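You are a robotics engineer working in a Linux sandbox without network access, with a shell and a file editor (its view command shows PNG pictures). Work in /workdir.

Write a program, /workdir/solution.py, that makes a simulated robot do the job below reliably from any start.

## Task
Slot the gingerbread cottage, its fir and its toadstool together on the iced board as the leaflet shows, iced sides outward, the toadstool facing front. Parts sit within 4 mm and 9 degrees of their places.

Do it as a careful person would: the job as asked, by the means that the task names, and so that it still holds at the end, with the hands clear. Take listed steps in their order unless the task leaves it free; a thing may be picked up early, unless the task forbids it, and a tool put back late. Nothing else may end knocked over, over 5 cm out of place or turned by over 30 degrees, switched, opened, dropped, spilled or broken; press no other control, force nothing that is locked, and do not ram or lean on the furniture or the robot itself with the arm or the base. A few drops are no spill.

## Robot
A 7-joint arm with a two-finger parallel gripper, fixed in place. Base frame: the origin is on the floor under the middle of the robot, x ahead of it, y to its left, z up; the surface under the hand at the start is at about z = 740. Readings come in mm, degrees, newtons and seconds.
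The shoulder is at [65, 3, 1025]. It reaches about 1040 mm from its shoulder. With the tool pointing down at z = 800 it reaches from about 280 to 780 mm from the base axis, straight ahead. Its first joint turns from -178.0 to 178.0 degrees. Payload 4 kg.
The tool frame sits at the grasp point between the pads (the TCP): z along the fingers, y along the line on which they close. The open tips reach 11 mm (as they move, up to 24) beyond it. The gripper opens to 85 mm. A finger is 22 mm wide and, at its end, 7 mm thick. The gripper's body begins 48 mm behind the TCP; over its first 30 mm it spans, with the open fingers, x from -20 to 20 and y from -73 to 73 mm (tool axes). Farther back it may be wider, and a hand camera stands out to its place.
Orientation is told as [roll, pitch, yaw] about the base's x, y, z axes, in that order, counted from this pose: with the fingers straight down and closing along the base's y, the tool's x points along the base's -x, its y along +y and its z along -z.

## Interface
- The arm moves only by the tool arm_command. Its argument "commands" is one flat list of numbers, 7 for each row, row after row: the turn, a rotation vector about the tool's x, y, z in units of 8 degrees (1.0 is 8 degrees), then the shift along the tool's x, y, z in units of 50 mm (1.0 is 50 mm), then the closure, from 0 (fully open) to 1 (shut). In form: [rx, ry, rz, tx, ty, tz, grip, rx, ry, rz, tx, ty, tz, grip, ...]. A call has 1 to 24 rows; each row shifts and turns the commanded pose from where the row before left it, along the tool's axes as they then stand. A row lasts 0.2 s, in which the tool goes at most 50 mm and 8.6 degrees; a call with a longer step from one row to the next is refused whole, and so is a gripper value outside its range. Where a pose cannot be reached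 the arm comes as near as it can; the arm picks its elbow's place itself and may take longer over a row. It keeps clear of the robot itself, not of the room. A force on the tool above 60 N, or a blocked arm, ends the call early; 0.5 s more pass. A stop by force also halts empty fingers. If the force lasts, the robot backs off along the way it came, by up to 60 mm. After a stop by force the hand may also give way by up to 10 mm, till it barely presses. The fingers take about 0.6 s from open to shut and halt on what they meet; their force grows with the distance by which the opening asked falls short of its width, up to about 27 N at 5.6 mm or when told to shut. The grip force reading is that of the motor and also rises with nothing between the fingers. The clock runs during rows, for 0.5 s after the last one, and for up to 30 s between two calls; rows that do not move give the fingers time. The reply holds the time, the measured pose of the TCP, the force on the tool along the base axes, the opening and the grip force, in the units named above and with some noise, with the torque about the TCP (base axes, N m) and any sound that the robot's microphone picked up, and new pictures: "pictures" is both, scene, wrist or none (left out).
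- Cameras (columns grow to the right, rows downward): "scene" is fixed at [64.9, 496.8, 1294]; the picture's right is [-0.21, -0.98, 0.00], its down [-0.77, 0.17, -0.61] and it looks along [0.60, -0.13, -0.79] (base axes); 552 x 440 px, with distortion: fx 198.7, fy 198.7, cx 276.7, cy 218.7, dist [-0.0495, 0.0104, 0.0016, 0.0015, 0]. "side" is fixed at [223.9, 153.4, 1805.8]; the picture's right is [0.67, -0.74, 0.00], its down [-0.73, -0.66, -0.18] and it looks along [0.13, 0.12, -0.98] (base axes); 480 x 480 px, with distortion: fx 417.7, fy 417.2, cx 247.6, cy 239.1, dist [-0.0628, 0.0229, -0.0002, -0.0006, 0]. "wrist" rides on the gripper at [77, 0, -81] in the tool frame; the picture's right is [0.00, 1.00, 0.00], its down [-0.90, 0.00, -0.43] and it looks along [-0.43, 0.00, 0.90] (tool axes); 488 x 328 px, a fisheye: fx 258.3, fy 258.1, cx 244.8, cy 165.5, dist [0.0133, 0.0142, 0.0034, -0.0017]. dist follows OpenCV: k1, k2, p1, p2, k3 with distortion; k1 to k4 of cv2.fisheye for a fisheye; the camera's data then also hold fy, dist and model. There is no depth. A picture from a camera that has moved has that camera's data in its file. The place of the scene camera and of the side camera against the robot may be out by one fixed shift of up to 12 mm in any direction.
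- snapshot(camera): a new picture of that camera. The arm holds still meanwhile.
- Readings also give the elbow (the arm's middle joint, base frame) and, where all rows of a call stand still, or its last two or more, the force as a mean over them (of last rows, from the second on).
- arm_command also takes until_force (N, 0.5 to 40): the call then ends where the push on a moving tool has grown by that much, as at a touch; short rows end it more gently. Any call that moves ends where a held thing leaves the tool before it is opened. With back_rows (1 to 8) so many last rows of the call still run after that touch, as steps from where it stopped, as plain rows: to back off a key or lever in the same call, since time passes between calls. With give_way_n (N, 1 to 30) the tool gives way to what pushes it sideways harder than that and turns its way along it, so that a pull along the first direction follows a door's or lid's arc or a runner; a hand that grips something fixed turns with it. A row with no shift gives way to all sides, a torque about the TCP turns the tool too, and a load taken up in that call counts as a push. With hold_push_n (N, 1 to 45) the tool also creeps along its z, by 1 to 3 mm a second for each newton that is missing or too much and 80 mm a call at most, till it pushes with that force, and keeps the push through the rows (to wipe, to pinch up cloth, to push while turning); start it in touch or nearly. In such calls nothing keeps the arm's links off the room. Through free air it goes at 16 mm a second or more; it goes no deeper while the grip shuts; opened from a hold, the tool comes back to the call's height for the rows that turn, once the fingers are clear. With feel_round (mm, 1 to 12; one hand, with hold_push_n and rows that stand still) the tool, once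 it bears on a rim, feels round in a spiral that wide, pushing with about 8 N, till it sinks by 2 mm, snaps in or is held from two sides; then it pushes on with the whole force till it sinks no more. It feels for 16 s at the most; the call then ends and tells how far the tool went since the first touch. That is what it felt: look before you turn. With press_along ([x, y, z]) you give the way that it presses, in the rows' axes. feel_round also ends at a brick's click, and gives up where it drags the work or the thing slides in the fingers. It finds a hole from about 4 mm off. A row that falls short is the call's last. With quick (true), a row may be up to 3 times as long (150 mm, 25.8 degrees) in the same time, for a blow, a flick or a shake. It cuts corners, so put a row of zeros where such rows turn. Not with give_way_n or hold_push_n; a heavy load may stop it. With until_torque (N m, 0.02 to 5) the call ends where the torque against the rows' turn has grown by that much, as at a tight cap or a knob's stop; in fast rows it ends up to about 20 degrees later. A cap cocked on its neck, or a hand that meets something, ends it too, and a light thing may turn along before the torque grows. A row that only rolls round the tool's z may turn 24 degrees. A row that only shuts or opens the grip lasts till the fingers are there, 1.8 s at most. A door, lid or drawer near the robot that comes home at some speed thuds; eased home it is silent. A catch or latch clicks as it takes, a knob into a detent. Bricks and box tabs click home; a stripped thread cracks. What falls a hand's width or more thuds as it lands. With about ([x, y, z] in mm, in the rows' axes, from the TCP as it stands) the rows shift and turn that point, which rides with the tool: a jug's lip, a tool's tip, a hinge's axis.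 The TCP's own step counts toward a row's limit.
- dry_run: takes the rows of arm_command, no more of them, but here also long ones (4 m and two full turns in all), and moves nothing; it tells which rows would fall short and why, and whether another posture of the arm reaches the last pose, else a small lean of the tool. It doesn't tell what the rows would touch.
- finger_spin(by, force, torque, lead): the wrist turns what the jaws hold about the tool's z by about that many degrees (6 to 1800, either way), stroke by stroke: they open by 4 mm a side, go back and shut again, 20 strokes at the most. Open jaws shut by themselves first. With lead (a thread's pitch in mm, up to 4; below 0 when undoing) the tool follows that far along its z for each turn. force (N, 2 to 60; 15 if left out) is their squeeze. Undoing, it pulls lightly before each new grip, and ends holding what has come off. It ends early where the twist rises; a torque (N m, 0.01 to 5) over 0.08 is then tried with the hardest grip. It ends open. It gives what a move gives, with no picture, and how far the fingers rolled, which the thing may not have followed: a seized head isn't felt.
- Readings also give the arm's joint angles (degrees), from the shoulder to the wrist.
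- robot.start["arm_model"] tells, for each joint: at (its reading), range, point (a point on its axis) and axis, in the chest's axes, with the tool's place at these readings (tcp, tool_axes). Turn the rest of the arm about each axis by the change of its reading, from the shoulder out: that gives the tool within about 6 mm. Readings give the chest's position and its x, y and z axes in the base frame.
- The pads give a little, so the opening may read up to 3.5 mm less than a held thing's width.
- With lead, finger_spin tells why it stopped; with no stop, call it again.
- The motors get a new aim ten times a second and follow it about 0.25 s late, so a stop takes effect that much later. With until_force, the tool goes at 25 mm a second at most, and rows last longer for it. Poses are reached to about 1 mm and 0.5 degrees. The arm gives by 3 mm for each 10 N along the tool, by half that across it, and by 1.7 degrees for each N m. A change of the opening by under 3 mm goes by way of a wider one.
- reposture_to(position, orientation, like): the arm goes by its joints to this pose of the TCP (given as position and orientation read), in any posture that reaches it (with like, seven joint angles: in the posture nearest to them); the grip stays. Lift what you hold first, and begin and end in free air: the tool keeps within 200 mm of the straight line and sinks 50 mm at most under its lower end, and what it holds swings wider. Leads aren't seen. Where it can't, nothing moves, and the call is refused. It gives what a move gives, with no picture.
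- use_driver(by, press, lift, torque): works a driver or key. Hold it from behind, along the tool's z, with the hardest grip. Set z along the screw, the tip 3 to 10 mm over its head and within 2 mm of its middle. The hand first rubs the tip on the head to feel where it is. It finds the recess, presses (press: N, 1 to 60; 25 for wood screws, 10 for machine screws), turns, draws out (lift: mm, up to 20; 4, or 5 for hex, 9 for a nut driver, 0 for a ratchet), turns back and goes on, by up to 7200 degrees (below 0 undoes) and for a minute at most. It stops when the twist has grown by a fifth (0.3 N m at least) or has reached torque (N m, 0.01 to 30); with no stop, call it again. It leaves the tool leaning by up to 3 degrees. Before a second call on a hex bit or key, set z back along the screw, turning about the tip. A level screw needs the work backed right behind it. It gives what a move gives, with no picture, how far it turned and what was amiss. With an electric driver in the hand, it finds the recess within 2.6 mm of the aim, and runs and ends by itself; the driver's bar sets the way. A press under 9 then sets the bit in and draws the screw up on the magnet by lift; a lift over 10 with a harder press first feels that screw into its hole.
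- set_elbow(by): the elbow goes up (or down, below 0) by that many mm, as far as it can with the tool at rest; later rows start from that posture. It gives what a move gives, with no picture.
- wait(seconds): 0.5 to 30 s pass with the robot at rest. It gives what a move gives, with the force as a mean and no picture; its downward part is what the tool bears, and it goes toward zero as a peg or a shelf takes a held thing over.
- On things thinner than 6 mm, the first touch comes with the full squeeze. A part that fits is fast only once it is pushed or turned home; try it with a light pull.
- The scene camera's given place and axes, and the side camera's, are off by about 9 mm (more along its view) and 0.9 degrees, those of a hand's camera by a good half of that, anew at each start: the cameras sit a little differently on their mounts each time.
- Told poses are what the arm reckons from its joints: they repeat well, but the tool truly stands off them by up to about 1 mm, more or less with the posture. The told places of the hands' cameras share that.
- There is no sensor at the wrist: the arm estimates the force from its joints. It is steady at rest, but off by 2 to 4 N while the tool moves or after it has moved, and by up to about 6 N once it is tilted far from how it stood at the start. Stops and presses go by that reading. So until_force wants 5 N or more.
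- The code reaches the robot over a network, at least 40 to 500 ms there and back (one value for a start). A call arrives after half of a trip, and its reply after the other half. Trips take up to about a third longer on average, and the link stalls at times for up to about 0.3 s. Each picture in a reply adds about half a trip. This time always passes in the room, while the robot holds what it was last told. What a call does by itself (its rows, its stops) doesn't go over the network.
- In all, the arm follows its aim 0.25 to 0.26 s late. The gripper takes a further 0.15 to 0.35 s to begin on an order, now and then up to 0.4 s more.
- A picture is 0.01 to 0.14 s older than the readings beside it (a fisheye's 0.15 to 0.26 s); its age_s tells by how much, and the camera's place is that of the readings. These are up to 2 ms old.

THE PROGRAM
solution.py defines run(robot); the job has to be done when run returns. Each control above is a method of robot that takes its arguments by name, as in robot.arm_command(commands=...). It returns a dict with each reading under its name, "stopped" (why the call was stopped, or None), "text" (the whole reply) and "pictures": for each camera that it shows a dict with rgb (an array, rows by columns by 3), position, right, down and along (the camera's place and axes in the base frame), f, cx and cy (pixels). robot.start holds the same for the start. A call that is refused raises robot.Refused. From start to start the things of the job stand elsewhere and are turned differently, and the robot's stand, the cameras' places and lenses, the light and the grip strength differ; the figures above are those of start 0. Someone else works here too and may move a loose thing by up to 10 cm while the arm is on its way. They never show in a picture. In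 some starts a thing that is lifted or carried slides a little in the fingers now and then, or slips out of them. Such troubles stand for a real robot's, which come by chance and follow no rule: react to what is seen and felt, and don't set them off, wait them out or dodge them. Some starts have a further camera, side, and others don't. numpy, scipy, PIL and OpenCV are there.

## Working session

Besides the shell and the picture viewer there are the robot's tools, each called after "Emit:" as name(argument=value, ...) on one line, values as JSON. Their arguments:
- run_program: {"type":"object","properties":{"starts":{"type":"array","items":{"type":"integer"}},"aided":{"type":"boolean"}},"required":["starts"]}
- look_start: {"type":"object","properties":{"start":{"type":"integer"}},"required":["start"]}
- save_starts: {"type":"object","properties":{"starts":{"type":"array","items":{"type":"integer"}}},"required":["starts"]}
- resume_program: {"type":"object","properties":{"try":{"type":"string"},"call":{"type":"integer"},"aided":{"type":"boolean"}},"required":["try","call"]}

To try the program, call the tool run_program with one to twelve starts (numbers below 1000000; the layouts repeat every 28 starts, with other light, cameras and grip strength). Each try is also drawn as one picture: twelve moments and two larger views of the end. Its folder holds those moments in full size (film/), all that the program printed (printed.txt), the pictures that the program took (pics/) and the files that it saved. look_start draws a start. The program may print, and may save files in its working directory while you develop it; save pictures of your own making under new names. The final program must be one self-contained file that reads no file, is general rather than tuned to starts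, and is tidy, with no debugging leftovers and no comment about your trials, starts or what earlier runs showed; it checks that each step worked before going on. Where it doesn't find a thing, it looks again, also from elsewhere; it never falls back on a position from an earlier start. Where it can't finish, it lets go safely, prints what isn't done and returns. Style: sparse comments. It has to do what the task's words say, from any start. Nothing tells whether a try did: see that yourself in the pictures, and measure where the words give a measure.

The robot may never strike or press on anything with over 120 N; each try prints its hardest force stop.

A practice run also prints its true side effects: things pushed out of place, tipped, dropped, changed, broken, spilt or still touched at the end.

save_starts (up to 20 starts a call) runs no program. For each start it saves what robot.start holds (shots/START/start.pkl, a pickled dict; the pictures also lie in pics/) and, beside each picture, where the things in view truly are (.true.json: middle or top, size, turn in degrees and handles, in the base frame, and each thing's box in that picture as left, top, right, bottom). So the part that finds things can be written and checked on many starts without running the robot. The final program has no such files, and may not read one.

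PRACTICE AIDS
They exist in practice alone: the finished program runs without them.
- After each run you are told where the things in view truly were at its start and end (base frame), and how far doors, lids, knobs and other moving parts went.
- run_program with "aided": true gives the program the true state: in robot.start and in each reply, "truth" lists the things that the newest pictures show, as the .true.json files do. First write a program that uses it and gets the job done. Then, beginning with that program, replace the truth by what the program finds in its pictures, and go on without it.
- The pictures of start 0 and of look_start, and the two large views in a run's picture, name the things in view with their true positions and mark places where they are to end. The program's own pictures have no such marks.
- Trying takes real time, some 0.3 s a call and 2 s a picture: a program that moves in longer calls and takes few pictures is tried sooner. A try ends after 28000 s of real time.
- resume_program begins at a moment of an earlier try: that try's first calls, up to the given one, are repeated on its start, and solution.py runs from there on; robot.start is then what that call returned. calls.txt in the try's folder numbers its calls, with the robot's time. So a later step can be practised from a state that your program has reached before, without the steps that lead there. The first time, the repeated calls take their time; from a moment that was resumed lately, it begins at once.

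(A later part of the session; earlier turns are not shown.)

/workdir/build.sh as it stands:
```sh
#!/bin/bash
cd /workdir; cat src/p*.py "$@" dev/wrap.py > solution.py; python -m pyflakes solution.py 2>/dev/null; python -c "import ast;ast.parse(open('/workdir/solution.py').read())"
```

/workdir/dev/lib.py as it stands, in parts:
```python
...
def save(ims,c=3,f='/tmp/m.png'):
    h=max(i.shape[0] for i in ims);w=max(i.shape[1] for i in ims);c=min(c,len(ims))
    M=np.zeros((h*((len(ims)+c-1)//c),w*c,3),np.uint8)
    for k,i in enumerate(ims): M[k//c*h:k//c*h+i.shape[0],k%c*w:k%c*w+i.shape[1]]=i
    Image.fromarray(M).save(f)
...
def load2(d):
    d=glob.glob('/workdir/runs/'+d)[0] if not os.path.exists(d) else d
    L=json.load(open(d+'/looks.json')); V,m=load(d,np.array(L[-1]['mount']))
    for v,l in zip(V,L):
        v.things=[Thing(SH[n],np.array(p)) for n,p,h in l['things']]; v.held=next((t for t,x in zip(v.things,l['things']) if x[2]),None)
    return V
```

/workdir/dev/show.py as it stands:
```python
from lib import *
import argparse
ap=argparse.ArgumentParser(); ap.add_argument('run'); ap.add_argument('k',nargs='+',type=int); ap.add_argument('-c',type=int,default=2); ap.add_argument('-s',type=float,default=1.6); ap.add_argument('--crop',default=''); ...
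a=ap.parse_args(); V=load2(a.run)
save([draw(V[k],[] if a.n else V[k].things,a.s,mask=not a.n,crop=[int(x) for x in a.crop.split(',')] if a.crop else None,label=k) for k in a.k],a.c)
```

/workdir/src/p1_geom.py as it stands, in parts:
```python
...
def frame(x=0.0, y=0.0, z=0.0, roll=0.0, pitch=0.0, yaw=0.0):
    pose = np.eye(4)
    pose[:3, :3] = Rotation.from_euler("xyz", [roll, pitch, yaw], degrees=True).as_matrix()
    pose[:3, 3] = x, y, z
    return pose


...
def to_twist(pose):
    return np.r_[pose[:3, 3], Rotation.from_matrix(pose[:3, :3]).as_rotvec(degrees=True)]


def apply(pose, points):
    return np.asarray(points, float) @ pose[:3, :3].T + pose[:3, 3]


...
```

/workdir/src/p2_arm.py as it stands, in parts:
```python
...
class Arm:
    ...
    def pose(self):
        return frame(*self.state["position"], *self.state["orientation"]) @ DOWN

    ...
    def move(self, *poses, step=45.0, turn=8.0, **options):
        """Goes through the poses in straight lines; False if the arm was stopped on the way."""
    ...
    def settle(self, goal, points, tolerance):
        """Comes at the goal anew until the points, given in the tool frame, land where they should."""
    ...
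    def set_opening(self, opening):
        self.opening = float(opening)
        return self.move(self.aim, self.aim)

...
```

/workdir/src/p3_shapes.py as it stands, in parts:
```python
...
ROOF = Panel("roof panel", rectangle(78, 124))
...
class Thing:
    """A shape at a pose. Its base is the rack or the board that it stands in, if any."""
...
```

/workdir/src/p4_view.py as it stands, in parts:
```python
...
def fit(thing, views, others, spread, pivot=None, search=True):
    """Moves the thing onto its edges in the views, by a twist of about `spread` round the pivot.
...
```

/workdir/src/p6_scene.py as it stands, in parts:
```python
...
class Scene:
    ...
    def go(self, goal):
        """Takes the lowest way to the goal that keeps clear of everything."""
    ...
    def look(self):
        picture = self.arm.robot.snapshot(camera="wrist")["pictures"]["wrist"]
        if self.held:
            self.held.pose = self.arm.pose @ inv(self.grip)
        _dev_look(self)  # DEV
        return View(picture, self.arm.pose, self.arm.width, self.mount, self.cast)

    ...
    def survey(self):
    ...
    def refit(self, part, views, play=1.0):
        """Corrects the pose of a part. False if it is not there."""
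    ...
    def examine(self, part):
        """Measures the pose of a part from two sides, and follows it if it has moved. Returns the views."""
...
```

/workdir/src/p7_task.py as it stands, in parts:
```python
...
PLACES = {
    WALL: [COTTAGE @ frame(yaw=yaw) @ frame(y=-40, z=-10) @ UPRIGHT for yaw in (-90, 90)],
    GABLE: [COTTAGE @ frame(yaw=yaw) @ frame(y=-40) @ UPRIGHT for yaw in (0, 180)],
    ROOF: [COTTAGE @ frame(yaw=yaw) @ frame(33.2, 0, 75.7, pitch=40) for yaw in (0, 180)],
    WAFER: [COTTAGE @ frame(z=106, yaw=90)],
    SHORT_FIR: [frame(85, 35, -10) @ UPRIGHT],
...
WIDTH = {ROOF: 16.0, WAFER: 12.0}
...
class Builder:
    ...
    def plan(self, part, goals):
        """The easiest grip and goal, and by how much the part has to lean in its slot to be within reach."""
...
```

Emit:
run_program(starts=[6,0])

```text
start 6: the program ran to its end; ended at 883 s after 517 calls; force stops 0; side effects: gb roof broken; gb roof broken; picture: runs/018_start6/film.png
truly, at the start (base frame, mm): iced cottage board middle [503.0, 140.0, 748.0], turned 86.0 degrees; gingerbread wall middle [374.0, 484.0, 785.0], turned -89.0 degrees; gingerbread gable middle [474.0, 486.0, 799.0], turned -89.0 degrees; gingerbread roof panel middle [329.0, 36.0, 751.0], turned 15.0 degrees; gingerbread wall middle [424.0, 485.0, 785.0], turned -89.0 degrees; gingerbread gable middle [524.0, 487.0, 799.0], turned -89.0 degrees; gingerbread roof panel middle [622.0, -171.0, 751.0], turned 18.0 degrees; wafer roll middle [477.0, -85.0, 746.0], turned -167.0 degrees; toadstool biscuit middle [423.0, -169.0, 779.0], turned -101.0 degrees; short fir biscuit middle [473.0, -178.0, 787.0], turned -101.0 degrees; pointed fir biscuit middle [522.0, -187.0, 795.0],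 turned -101.0 degrees; short biscuit rack middle [448.0, -173.0, 750.0], turned -101.0 degrees; cottage leaflet middle [736.0, 210.0, 873.0], turned -90.0 degrees
truly, at the end (base frame, mm): iced cottage board middle [503.0, 140.0, 748.0], turned 86.0 degrees; gingerbread wall middle [374.0, 484.0, 785.0], turned -89.0 degrees; gingerbread gable middle [474.0, 486.0, 799.0], turned -89.0 degrees; gingerbread roof panel middle [-10801.0, 1696.0, -59989.0], turned 15.0 degrees; gingerbread wall middle [424.0, 485.0, 785.0], turned -89.0 degrees; gingerbread gable middle [524.0, 487.0, 799.0], turned -89.0 degrees; gingerbread roof panel middle [-10802.0, 4696.0, -59989.0], turned 18.0 degrees; wafer roll middle [477.0, -85.0, 746.0], turned -167.0 degrees; toadstool biscuit middle [423.0, -169.0, 779.0], turned -101.0 degrees; short fir biscuit middle [473.0, -178.0, 787.0], turned -101.0 degrees; pointed fir biscuit middle [522.0, -187.0, 795.0], turned -101.0 degrees; short biscuit rack middle [448.0, -173.0, 750.0], turned -101.0 degrees; upper fountain column middle [362.0, -405.0, 779.0], turned -90.0 degrees; fountain basin middle [522.0, -515.0, 760.0], turned -90.0 degrees; cottage leaflet middle [736.0, 210.0, 873.0], turned -90.0 degrees; lower fountain column middle [347.0, -490.0, 787.0], turned -90.0 degrees

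start 0: the program ran to its end; ended at 992 s after 652 calls; force stops 0; side effects: gb roof broken; picture: runs/018_start0/film.png
truly, at the start (base frame, mm): iced cottage board middle [338.0, 379.0, 748.0], turned 125.0 degrees; gingerbread wall middle [61.0, 431.0, 785.0], turned -37.0 degrees; gingerbread gable middle [122.0, 511.0, 799.0], turned -37.0 degrees; gingerbread roof panel middle [448.0, 199.0, 751.0], turned -36.0 degrees; gingerbread wall middle [91.0, 471.0, 785.0], turned -37.0 degrees; gingerbread gable middle [152.0, 551.0, 799.0], turned -37.0 degrees; gingerbread roof panel middle [569.0, 288.0, 751.0], turned -41.0 degrees; wafer roll middle [560.0, 80.0, 746.0], turned 67.0 degrees; toadstool biscuit middle [682.0, 96.0, 779.0], turned -61.0 degrees; short fir biscuit middle [725.0, 121.0, 787.0], turned -61.0 degrees; pointed fir biscuit middle [769.0, 145.0, 795.0], turned -61.0 degrees; upper fountain column middle [719.0, -136.0, 779.0], turned -45.0 degrees; short biscuit rack middle [703.0, 108.0, 750.0], turned -61.0 degrees
truly, at the end (base frame, mm): iced cottage board middle [338.0, 379.0, 748.0], turned 125.0 degrees; gingerbread wall middle [61.0, 431.0, 785.0], turned -37.0 degrees; gingerbread gable middle [122.0, 511.0, 799.0], turned -37.0 degrees; gingerbread roof panel middle [448.0, 199.0, 751.0], turned -37.0 degrees; gingerbread wall middle [91.0, 471.0, 785.0], turned -37.0 degrees; gingerbread gable middle [152.0, 551.0, 799.0], turned -37.0 degrees; gingerbread roof panel middle [-10783.0, -4419.0, -59989.0], turned -41.0 degrees; wafer roll middle [560.0, 81.0, 746.0], turned 67.0 degrees; toadstool biscuit middle [682.0, 96.0, 779.0], turned -61.0 degrees; short fir biscuit middle [725.0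, 121.0, 787.0], turned -61.0 degrees; pointed fir biscuit middle [769.0, 145.0, 795.0], turned -61.0 degrees; short biscuit rack middle [703.0, 108.0, 750.0], turned -61.0 degrees; cottage leaflet middle [549.0, 563.0, 873.0], turned -45.0 degrees
```

```bash
cd /workdir; grep -h -E 'EXP|Trace' runs/018*/out.txt
```

```text
EXP wafer roll 3 0.4:1.5 0.4:0.9 0.7:2.1 0.7:2.2 1.0:2.8 1.0:2.6 1.3:4.5 1.3:4.8 1.6:9.2 1.6:7.1 2.0:7.5 2.0:7.8 2.4:9.8 2.4:9.6
EXP wafer roll 4 0.4:0.8 0.4:0.4 0.7:1.9 0.7:2.4 1.0:2.2 1.0:2.7 1.3:9.6 1.3:3.3 1.6:5.0 1.6:6.7 2.0:7.3 2.0:6.1 2.4:10.0 2.4:9.2
EXP wafer roll 5 0.4:1.7 0.4:0.2 0.7:2.3 0.7:3.1 1.0:4.5 1.0:3.0 1.3:5.0 1.3:4.9 1.6:10.0 1.6:9.6 2.0:6.3 2.0:10.2 2.4:10.7 2.4:10.3
EXP wafer roll 6 0.4:1.0 0.4:0.5 0.7:1.3 0.7:2.3 1.0:2.7 1.0:2.6 1.3:9.4 1.3:3.9 1.6:5.6 1.6:9.5 2.0:9.3 2.0:6.4 2.4:10.4 2.4:10.6
EXP wafer roll 8 0.4:1.5 0.4:0.1 0.7:2.0 0.7:2.4 1.0:2.8 1.0:5.0 1.3:8.9 1.3:3.1 1.6:5.3 1.6:9.4 2.0:6.3 2.0:10.9 2.4:10.6 2.4:10.9
EXP wafer roll 10 0.4:2.1 0.4:2.5 0.7:2.7 0.7:2.7 1.0:3.0 1.0:2.7 1.3:9.5 1.3:3.5 1.6:5.4 1.6:10.7 2.0:10.2 2.0:10.2 2.4:11.4 2.4:11.1
EXP wafer roll 12 0.4:1.6 0.4:0.3 0.7:2.5 0.7:2.8 1.0:2.3 1.0:2.1 1.3:9.3 1.3:3.3 1.6:5.4 1.6:9.6 2.0:10.0 2.0:10.0 2.4:10.2 2.4:10.9
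EXP wafer roll 13 0.4:1.3 0.4:0.2 0.7:2.4 0.7:2.7 1.0:10.2 1.0:3.3 1.3:10.0 1.3:3.8 1.6:5.1 1.6:10.6 2.0:9.5 2.0:11.0 2.4:11.5 2.4:10.1
EXP wafer roll 14 0.4:1.2 0.4:0.6 0.7:2.1 0.7:2.3 1.0:2.7 1.0:2.3 1.3:9.7 1.3:3.4 1.6:4.8 1.6:9.8 2.0:6.7 2.0:10.6 2.4:10.8 2.4:11.0
EXP wafer roll 16 0.4:1.5 0.4:0.1 0.7:1.8 0.7:2.5 1.0:2.4 1.0:2.5 1.3:9.3 1.3:2.9 1.6:5.6 1.6:9.6 2.0:9.7 2.0:10.0 2.4:10.6 2.4:11.0
EXP wafer roll 20 0.4:1.6 0.4:0.3 0.7:2.1 0.7:2.6 1.0:2.3 1.0:2.9 1.3:9.5 1.3:3.5 1.6:4.9 1.6:9.5 2.0:6.3 2.0:10.4 2.4:10.7 2.4:11.2
EXP wafer roll 30 0.4:1.4 0.4:0.0 0.7:2.0 0.7:2.3 1.0:10.0 1.0:3.0 1.3:8.8 1.3:3.6 1.6:4.9 1.6:10.0 2.0:10.4 2.0:9.6 2.4:10.9 2.4:11.3
EXP roof panel 3 0.4:2.6 0.4:1.3 0.7:3.0 0.7:2.1 1.0:4.2 1.0:4.9 1.3:3.8 1.3:6.6 1.6:6.6 1.6:7.1 2.0:7.0 2.0:7.6 2.4:10.3 2.4:9.6
EXP roof panel 4 0.4:1.2 0.4:1.4 0.7:2.0 0.7:2.9 1.0:4.8 1.0:4.8 1.3:4.9 1.3:4.5 1.6:6.6 1.6:7.0 2.0:7.2 2.0:7.8 2.4:9.5 2.4:10.0
EXP roof panel 5 0.4:1.5 0.4:2.1 0.7:2.5 0.7:2.2 1.0:3.9 1.0:4.3 1.3:6.9 1.3:5.5 1.6:6.6 1.6:6.8 2.0:7.5 2.0:7.3 2.4:9.5 2.4:9.6
EXP roof panel 6 0.4:1.2 0.4:2.4 0.7:2.4 0.7:2.5 1.0:3.3 1.0:3.3 1.3:6.2 1.3:5.2 1.6:6.5 1.6:7.0 2.0:7.3 2.0:7.7 2.4:9.7 2.4:9.4
EXP roof panel 8 0.4:1.4 0.4:3.0 0.7:1.7 0.7:2.6 1.0:3.9 1.0:3.6 1.3:6.2 1.3:7.1 1.6:6.3 1.6:6.4 2.0:7.7 2.0:7.1 2.4:9.6 2.4:10.6
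EXP roof panel 10 0.4:1.8 0.4:2.5 0.7:2.8 0.7:2.3 1.0:3.8 1.0:3.7 1.3:6.8 1.3:6.6 1.6:6.9 1.6:6.7 2.0:7.6 2.0:6.9 2.4:9.2 2.4:9.6
EXP roof panel 12 0.4:1.8 0.4:2.4 0.7:2.1 0.7:2.5 1.0:3.3 1.0:2.9 1.3:6.1 1.3:5.4 1.6:6.5 1.6:7.2 2.0:7.8 2.0:7.4 2.4:10.5 2.4:9.9
EXP roof panel 30 0.4:2.3 0.4:2.2 0.7:2.5 0.7:3.0 1.0:5.2 1.0:5.3 1.3:7.0 1.3:6.7 1.6:7.3 1.6:6.8 2.0:7.6 2.0:7.8 2.4:9.4 2.4:9.6
EXP roof panel 20 0.4:2.3 0.4:2.4 0.7:2.6 0.7:0.4 X
EXP wafer roll 3 0.4:0.5 0.4:1.9 0.7:3.7 0.7:3.1 1.0:3.4 1.0:3.8 1.3:7.1 1.3:13.4 1.6:9.9 1.6:10.4 2.0:10.1 2.0:10.0 2.4:13.3 2.4:14.1
EXP wafer roll 4 0.4:1.1 0.4:1.0 0.7:2.8 0.7:3.5 1.0:4.0 1.0:3.2 1.3:6.5 1.3:7.0 1.6:13.5 1.6:10.1 2.0:7.8 2.0:10.2 2.4:13.4 2.4:10.3
EXP wafer roll 5 0.4:3.4 0.4:1.1 0.7:3.3 0.7:3.0 1.0:3.9 1.0:3.8 1.3:6.7 1.3:7.0 1.6:13.4 1.6:14.8 2.0:13.6 2.0:13.6 2.4:15.6 2.4:10.0
EXP wafer roll 6 0.4:1.9 0.4:0.3 0.7:3.1 0.7:3.5 1.0:4.1 1.0:2.6 1.3:14.0 1.3:4.6 1.6:14.4 1.6:14.2 2.0:14.4 2.0:14.9 2.4:10.1 2.4:15.4
EXP wafer roll 8 0.4:1.7 0.4:0.1 0.7:2.8 0.7:3.8 1.0:3.5 1.0:4.0 1.3:13.8 1.3:5.3 1.6:13.3 1.6:14.2 2.0:14.6 2.0:14.3 2.4:10.4 2.4:15.5
EXP wafer roll 10 0.4:2.6 0.4:1.0 0.7:2.8 0.7:3.3 1.0:3.7 1.0:3.5 1.3:14.3 1.3:5.3 1.6:13.5 1.6:14.3 2.0:14.3 2.0:14.4 2.4:9.8 2.4:15.4
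EXP wafer roll 12 0.4:2.6 0.4:0.1 0.7:3.0 0.7:3.6 1.0:3.9 1.0:3.7 1.3:13.8 1.3:5.2 1.6:13.8 1.6:14.1 2.0:14.2 2.0:14.4 2.4:15.7 2.4:15.1
EXP wafer roll 13 0.4:2.8 0.4:0.7 0.7:2.1 0.7:3.7 1.0:3.8 1.0:3.8 1.3:14.1 1.3:5.5 1.6:13.7 1.6:13.6 2.0:14.3 2.0:14.0 2.4:15.3 2.4:10.0
EXP wafer roll 14 0.4:1.8 0.4:0.9 0.7:3.1 0.7:3.5 1.0:3.4 1.0:3.8 1.3:13.6 1.3:5.0 1.6:14.0 1.6:14.5 2.0:14.3 2.0:14.9 2.4:10.2 2.4:11.3
EXP wafer roll 16 0.4:2.0 0.4:1.3 0.7:3.1 0.7:3.4 1.0:3.4 1.0:3.6 1.3:13.9 1.3:5.6 1.6:13.5 1.6:14.3 2.0:14.7 2.0:14.1 2.4:10.0 2.4:11.2
EXP wafer roll 20 0.4:2.0 0.4:0.0 0.7:2.4 0.7:3.4 1.0:3.5 1.0:4.2 1.3:13.5 1.3:5.5 1.6:14.6 1.6:14.7 2.0:14.9 2.0:14.4 2.4:9.8 2.4:10.8
EXP wafer roll 30 0.4:2.0 0.4:0.2 0.7:3.3 0.7:3.8 1.0:3.3 1.0:3.5 1.3:13.6 1.3:4.9 1.6:13.9 1.6:14.5 2.0:14.2 2.0:15.3 2.4:9.6 2.4:11.1
EXP roof panel 3 0.4:1.3 0.4:1.6 0.7:2.7 0.7:3.7 1.0:5.9 1.0:4.8 1.3:6.4 1.3:6.4 1.6:9.6 1.6:9.8 2.0:9.4 2.0:9.6 2.4:13.3 2.4:10.6
EXP roof panel 4 0.4:1.7 0.4:1.1 0.7:2.7 0.7:3.4 1.0:6.5 1.0:4.7 1.3:5.8 1.3:6.7 1.6:9.1 1.6:9.4 2.0:7.8 2.0:10.3 2.4:13.3 2.4:14.1
EXP roof panel 5 0.4:1.9 0.4:0.1 0.7:3.7 0.7:3.9 1.0:5.6 1.0:4.1 1.3:7.6 1.3:6.8 1.6:9.4 1.6:9.8 2.0:7.6 2.0:10.3 2.4:13.2 2.4:10.6
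EXP roof panel 6 0.4:2.8 0.4:3.0 0.7:3.6 0.7:4.1 1.0:0.0 X
EXP roof panel 30 0.4:2.9 0.4:0.8 0.7:2.2 0.7:3.4 1.0:0.1 X
```

```bash
cd /workdir; cat > dev/e_grip3.py <<'E'
def run(robot):
    b=Builder(robot); arm,scene=b.arm,b.scene; scene.survey()
    parts=[t for t in scene.things if t.shape is ROOF]
    for k,part in enumerate(parts):
        views=scene.examine(part); W=WIDTH[part.shape]
        grip,lean,key,turn=b.plan(part,{0:scene.board.pose@PLACES[part.shape][0]})
        arm.opening=W+13; scene.go(part.pose@grip@frame(z=-30)); scene.refit(part,views+[scene.look()],.5)
        tool=part.pose@grip; arm.settle(tool@frame(z=-30),apply(inv(grip),part.shape.samples[0]),.4); arm.move(tool,tool,step=10); scene.look()
        arm.heard.clear()
        for s in (2.8,2.4,2.2,2.0,1.8,1.6,1.4):
            o=[]
            for i in range(8):
                arm.set_opening(W+13)
                if i%2: arm.move(tool@frame(y=(-1)**(i//2)*.8))
                arm.set_opening(W-s)
                o.append('%.1f'%(arm.state['grip_force']))
                if 'crash' in arm.heard: o.append('X'); break
            print('EXP',part.shape.name,s,*o)
            if 'crash' in arm.heard: break
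        arm.set_opening(W+13); arm.move(tool@frame(z=-60)); scene.things.remove(part); arm.opening=85
E
./build.sh dev/e_grip3.py
```

```text
(no output)
```

Emit:
run_program(starts=[6,34])

```text
start 6: the program ran to its end; ended at 581 s after 348 calls; force stops 0; side effects: none; picture: runs/019_start6/film.png
truly, at the start (base frame, mm): iced cottage board middle [503.0, 140.0, 748.0], turned 86.0 degrees; gingerbread wall middle [374.0, 484.0, 785.0], turned -89.0 degrees; gingerbread gable middle [474.0, 486.0, 799.0], turned -89.0 degrees; gingerbread roof panel middle [329.0, 36.0, 751.0], turned 15.0 degrees; gingerbread wall middle [424.0, 485.0, 785.0], turned -89.0 degrees; gingerbread gable middle [524.0, 487.0, 799.0], turned -89.0 degrees; gingerbread roof panel middle [622.0, -171.0, 751.0], turned 18.0 degrees; wafer roll middle [477.0, -85.0, 746.0], turned -167.0 degrees; toadstool biscuit middle [423.0, -169.0, 779.0], turned -101.0 degrees; short fir biscuit middle [473.0, -178.0, 787.0], turned -101.0 degrees; pointed fir biscuit middle [522.0, -187.0, 795.0], turned -101.0 degrees; short biscuit rack middle [448.0, -173.0, 750.0], turned -101.0 degrees; cottage leaflet middle [736.0, 210.0, 873.0], turned -90.0 degrees
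truly, at the end (base frame, mm): iced cottage board middle [503.0, 140.0, 748.0], turned 86.0 degrees; gingerbread wall middle [374.0, 484.0, 785.0], turned -89.0 degrees; gingerbread gable middle [474.0, 486.0, 799.0], turned -89.0 degrees; gingerbread roof panel middle [330.0, 36.0, 751.0], turned 15.0 degrees; gingerbread wall middle [424.0, 485.0, 785.0], turned -89.0 degrees; gingerbread gable middle [524.0, 487.0, 799.0], turned -89.0 degrees; gingerbread roof panel middle [622.0, -170.0, 751.0], turned 18.0 degrees; wafer roll middle [477.0, -85.0, 746.0], turned -167.0 degrees; toadstool biscuit middle [423.0, -169.0, 779.0], turned -101.0 degrees; short fir biscuit middle [473.0, -178.0, 787.0], turned -101.0 degrees; pointed fir biscuit middle [522.0, -187.0, 795.0], turned -101.0 degrees; short biscuit rack middle [448.0, -173.0, 750.0], turned -101.0 degrees; upper fountain column middle [362.0, -405.0, 779.0], turned -90.0 degrees; fountain basin middle [522.0, -515.0, 760.0], turned -90.0 degrees; cottage leaflet middle [736.0, 210.0, 873.0], turned -90.0 degrees; lower fountain column middle [347.0, -490.0, 787.0], turned -90.0 degrees

start 34: the program ran to its end; ended at 497 s after 349 calls; force stops 0; side effects: none; picture: runs/019_start34/film.png
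truly, at the start (base frame, mm): iced cottage board middle [503.0, 140.0, 748.0], turned 86.0 degrees; gingerbread wall middle [374.0, 484.0, 785.0], turned -89.0 degrees; gingerbread gable middle [474.0, 486.0, 799.0], turned -89.0 degrees; gingerbread roof panel middle [329.0, 36.0, 751.0], turned 15.0 degrees; gingerbread wall middle [424.0, 485.0, 785.0], turned -89.0 degrees; gingerbread gable middle [524.0, 487.0, 799.0], turned -89.0 degrees; gingerbread roof panel middle [622.0, -171.0, 751.0], turned 18.0 degrees; wafer roll middle [477.0, -85.0, 746.0], turned -167.0 degrees; toadstool biscuit middle [423.0, -169.0, 779.0], turned -101.0 degrees; short fir biscuit middle [473.0, -178.0, 787.0], turned -101.0 degrees; pointed fir biscuit middle [522.0, -187.0, 795.0], turned -101.0 degrees; short biscuit rack middle [448.0, -173.0, 750.0], turned -101.0 degrees; upper fountain column middle [362.0, -405.0, 779.0], turned -90.0 degrees; lower fountain column middle [347.0, -490.0, 787.0], turned -90.0 degrees; fountain basin middle [522.0, -515.0, 760.0], turned -90.0 degrees; fountain auger middle [357.0, -585.0, 827.0], turned -90.0 degrees
truly, at the end (base frame, mm): iced cottage board middle [503.0, 140.0, 748.0], turned 86.0 degrees; gingerbread wall middle [374.0, 484.0, 785.0], turned -89.0 degrees; gingerbread gable middle [474.0, 486.0, 799.0], turned -89.0 degrees; gingerbread roof panel middle [331.0, 37.0, 751.0], turned 15.0 degrees; gingerbread wall middle [424.0, 485.0, 785.0], turned -89.0 degrees; gingerbread gable middle [524.0, 487.0, 799.0], turned -89.0 degrees; gingerbread roof panel middle [656.0, -246.0, 751.0], turned 17.0 degrees; wafer roll middle [477.0, -85.0, 746.0], turned -167.0 degrees; toadstool biscuit middle [423.0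, -169.0, 779.0], turned -101.0 degrees; short fir biscuit middle [473.0, -178.0, 787.0], turned -101.0 degrees; pointed fir biscuit middle [522.0, -187.0, 795.0], turned -101.0 degrees; short biscuit rack middle [448.0, -173.0, 750.0], turned -101.0 degrees; upper fountain column middle [362.0, -405.0, 779.0], turned -90.0 degrees; fountain basin middle [522.0, -515.0, 760.0], turned -90.0 degrees; cottage leaflet middle [736.0, 210.0, 873.0], turned -90.0 degrees; lower fountain column middle [347.0, -490.0, 787.0], turned -90.0 degrees
```

```bash
cd /workdir; grep -h -E 'EXP|Trace' runs/019*/out.txt
```

```text
EXP roof panel 2.8 8.1 6.7 6.8 9.5 9.3 7.1 9.4 9.0
EXP roof panel 2.4 7.1 6.7 5.8 6.6 6.3 6.3 6.7 6.5
EXP roof panel 2.2 6.8 6.5 6.3 6.8 6.1 6.7 6.9 6.8
EXP roof panel 2.0 7.2 6.4 6.5 6.2 7.0 6.2 6.7 6.4
EXP roof panel 1.8 3.6 6.0 6.6 6.3 6.8 6.7 6.6 6.2
EXP roof panel 1.6 4.1 5.9 3.5 5.3 4.1 5.5 3.9 5.8
EXP roof panel 1.4 3.7 3.4 2.4 3.5 4.2 3.0 3.1 3.3
EXP roof panel 2.8 0.2 0.2 0.1 0.2 0.1 0.1 0.1 0.0
EXP roof panel 2.4 0.0 0.2 0.0 0.0 0.0 0.0 0.0 0.1
EXP roof panel 2.2 0.0 0.0 0.1 0.0 0.0 0.0 0.0 0.1
EXP roof panel 2.0 0.1 0.0 0.1 0.1 0.0 0.1 0.1 0.0
EXP roof panel 1.8 0.1 0.0 0.0 0.0 0.0 0.0 0.1 0.1
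EXP roof panel 1.6 0.0 0.0 0.0 0.0 0.0 0.2 0.0 0.1
EXP roof panel 1.4 0.0 0.1 0.1 0.0 0.0 0.0 0.0 0.1
EXP roof panel 2.8 13.6 16.0 13.2 13.4 13.8 14.2 13.8 13.2
EXP roof panel 2.4 10.9 10.2 10.5 10.6 11.2 10.7 10.6 10.5
EXP roof panel 2.2 10.6 10.9 11.0 11.1 10.3 11.0 10.5 10.4
EXP roof panel 2.0 10.1 9.9 10.0 9.7 10.1 10.7 10.2 9.5
EXP roof panel 1.8 10.2 9.8 9.6 10.1 9.4 10.2 9.3 9.9
EXP roof panel 1.6 9.7 9.9 9.7 9.7 9.6 9.8 9.4 10.0
EXP roof panel 1.4 4.7 8.0 7.9 7.8 7.4 7.7 7.7 7.4
EXP roof panel 2.8 14.9 14.0 13.7 13.3 14.7 13.6 14.0 13.2
EXP roof panel 2.4 10.6 11.3 10.9 10.4 10.3 10.6 10.6 10.2
EXP roof panel 2.2 10.7 10.4 10.8 10.7 10.1 10.3 11.0 10.6
EXP roof panel 2.0 9.1 7.9 7.9 7.3 8.0 7.3 7.6 7.6
EXP roof panel 1.8 9.5 9.7 9.4 9.7 9.4 10.0 9.6 9.9
EXP roof panel 1.6 10.1 9.0 9.5 9.1 10.2 10.1 9.5 9.7
EXP roof panel 1.4 5.3 7.9 8.0 7.7 7.7 7.7 8.1 8.1
```

```bash
cd /workdir
cat > dev/t_slide.py <<'E'
from lib import *
import re
for run in sys.argv[1:]:
    V=load2(run); txt=open(glob.glob('/workdir/runs/'+run)[0]+'/out.txt').read().split('\n')
    for i,l in enumerate(txt):
        if l.strip().startswith('[pic') and txt[i-1].strip().startswith('h '):
            k=int(l.split()[1]); o=[]
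            for v in (V[k-1],V[k]):
                p=v.held; pads=inv(p.pose)@v.tool@frame(z=14); t=Thing(p.shape,p.pose)
                m=fit(t,[v],[x for x in v.things if x is not p],[6,.5,10,.5,8,.5],pads)
                d=to_twist(inv(p.pose@pads)@t.pose@pads); o+=['%.2f'%m,d[[0,2,4]].round(1)]
            print(run,k,p.shape.name,*o,txt[i+1].strip() if 'BLOCK' in txt[i+1] else '')
E
cd dev; export OMP_NUM_THREADS=1; python t_slide.py 016_start0 016_start6 016_start8 016_start9
```

```text
016_start0 28 wall 0.87 [-0.2 -0.2  0.8] 0.90 [-1.1  0.8  0.2] 
016_start0 38 wall 0.76 [ 1.2 -6.3 -0. ] 0.83 [-2.3 -2.8  4.5] 
016_start0 48 gable 0.92 [-0.2  2.  -0.3] 0.95 [-0.   2.4 -0.8] 
016_start0 58 gable 0.77 [-0.5  0.4  0.7] 0.81 [-0.4  0.4  0.5] BLOCKED 11.75
016_start0 61 gable 0.81 [ 0.  -0.3 -0.5] 0.85 [-0.3  0.8  0.4] 
016_start0 71 roof panel 0.85 [-0.   0.   0.1] 0.79 [-0.4  0.   1.9] 
016_start6 28 wall 0.98 [-0.1  0.4 -0.1] 0.87 [0.1 0.1 0.1] 
016_start6 38 wall 0.87 [ 0.6 -0.6  0.8] 0.96 [-0.2  0.5 -0.1] 
016_start6 48 gable 0.85 [ 0.2 -0.4 -0.7] 0.85 [-0.1  0.6 -0.1] 
016_start6 58 gable 0.99 [-0.1  0.8 -0.3] 0.93 [-0.1  0.9 -0.1] 
016_start6 73 roof panel 0.86 [ 0.1 -0.  -0.1] 0.92 [ 0.1 -0.  -0.4] 
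016_start6 83 roof panel 0.87 [ 0.1 -0.  -0. ] 0.86 [-0.1  0.   1. ] 
016_start6 93 wafer roll 0.88 [-0.2  1.4 -1.2] 0.92 [-2.5  1.3 -0.6] 
016_start6 103 short fir 0.79 [ 4.  -9.  -3.6] 0.75 [ 0.2 -0.5 -1.1] 
016_start6 113 pointed fir 0.92 [ 0.6 -0.8 -1.1] 0.86 [ 0.1 -0.  -0.8] 
016_start6 123 toadstool 0.76 [ 4.8 -0.4 -4.7] 0.62 [ 2.3 -3.   1.1] 
016_start8 28 wall 0.89 [ 1.2 -1.5  1.4] 0.96 [ 1.3 -1.6  1.5] BLOCKED 4.5
016_start8 31 wall 0.93 [ 0.8 -0.9  0.9] 0.82 [ 1.9 -7.8 -1. ] 
016_start8 41 wall 0.89 [ 0.2  0.1 -0.2] 0.93 [ 0.1  0.2 -0.3] 
016_start8 51 gable 0.87 [-0.   0.1  0.1] 0.75 [-0.   0.2  0.1] 
016_start8 61 gable 0.95 [-0.1  0.1  0.1] 0.96 [-0.2  1.  -0. ] 
016_start9 28 wall 0.85 [-0.8  1.   0.6] 0.88 [-0.5  1.1  0.3] 
016_start9 38 wall 0.85 [-1.1  0.3  0.4] 0.85 [-1.1  0.4  0.3] 
016_start9 48 gable 0.80 [ 2.6 -4.4 -5.7] 0.83 [-0.4  1.4  0.2] 
016_start9 58 gable 0.76 [-0.2  0.2 -0.6] 0.81 [ 1.2 -2.4 -5. ] 
016_start9 68 roof panel 0.92 [-1.1 -0.2 -0.2] 0.91 [-1.2 -0.2  0.1] 
016_start9 78 roof panel 0.98 [ 0.1 -0.  -0.1] 0.98 [ 0.1 -0.  -0.4] 
016_start9 88 wafer roll 0.89 [0.5 3.7 4.7] 0.96 [0.5 3.9 5.4] 
016_start9 98 short fir 0.72 [-0.2 -0.2 -1. ] 0.70 [-0.1 -0.3 -1.1] 
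016_start9 108 pointed fir 0.88 [ 0.1  0.2 -0.2] 0.97 [ 0.5 -0.9 -0.9] 
016_start9 118 toadstool 0.71 [ 3.1  2.9 -2.6] 0.81 [ 2.9 -1.5 -3.6] BLOCKED 7.5
016_start9 121 toadstool 0.68 [ 3.5  0.9 -2.8] 0.77 [ 1.5  1.  -3.8] BLOCKED 6.0
016_start9 124 toadstool 0.67 [ 3.8 -0.  -2.9] 0.79 [ 1.2 -1.7 -0.4] 
```

```bash
cd /workdir/dev; python show.py 016_start0 27 28 37 38 57 58 -c 6 -s 2 --crop 190,0,300,328 -n; cp /tmp/m.png /tmp/a.png; python show.py 016_start9 97 98 107 108 117 118 -c 6 -s 2 --crop 190,0,300,328 -n;  python -c "
from PIL import Image
a=Image.open('/tmp/a.png');b=Image.open('/tmp/m.png');m=Image.new('RGB',(a.width,a.height*2-400));m.paste(a.crop((0,200,a.width,a.height)),(0,0));m.paste(b.crop((0,200,a.width,a.height)),(0,a.height-200));m.save('/tmp/m.png')"
```

```text
(no output)
```

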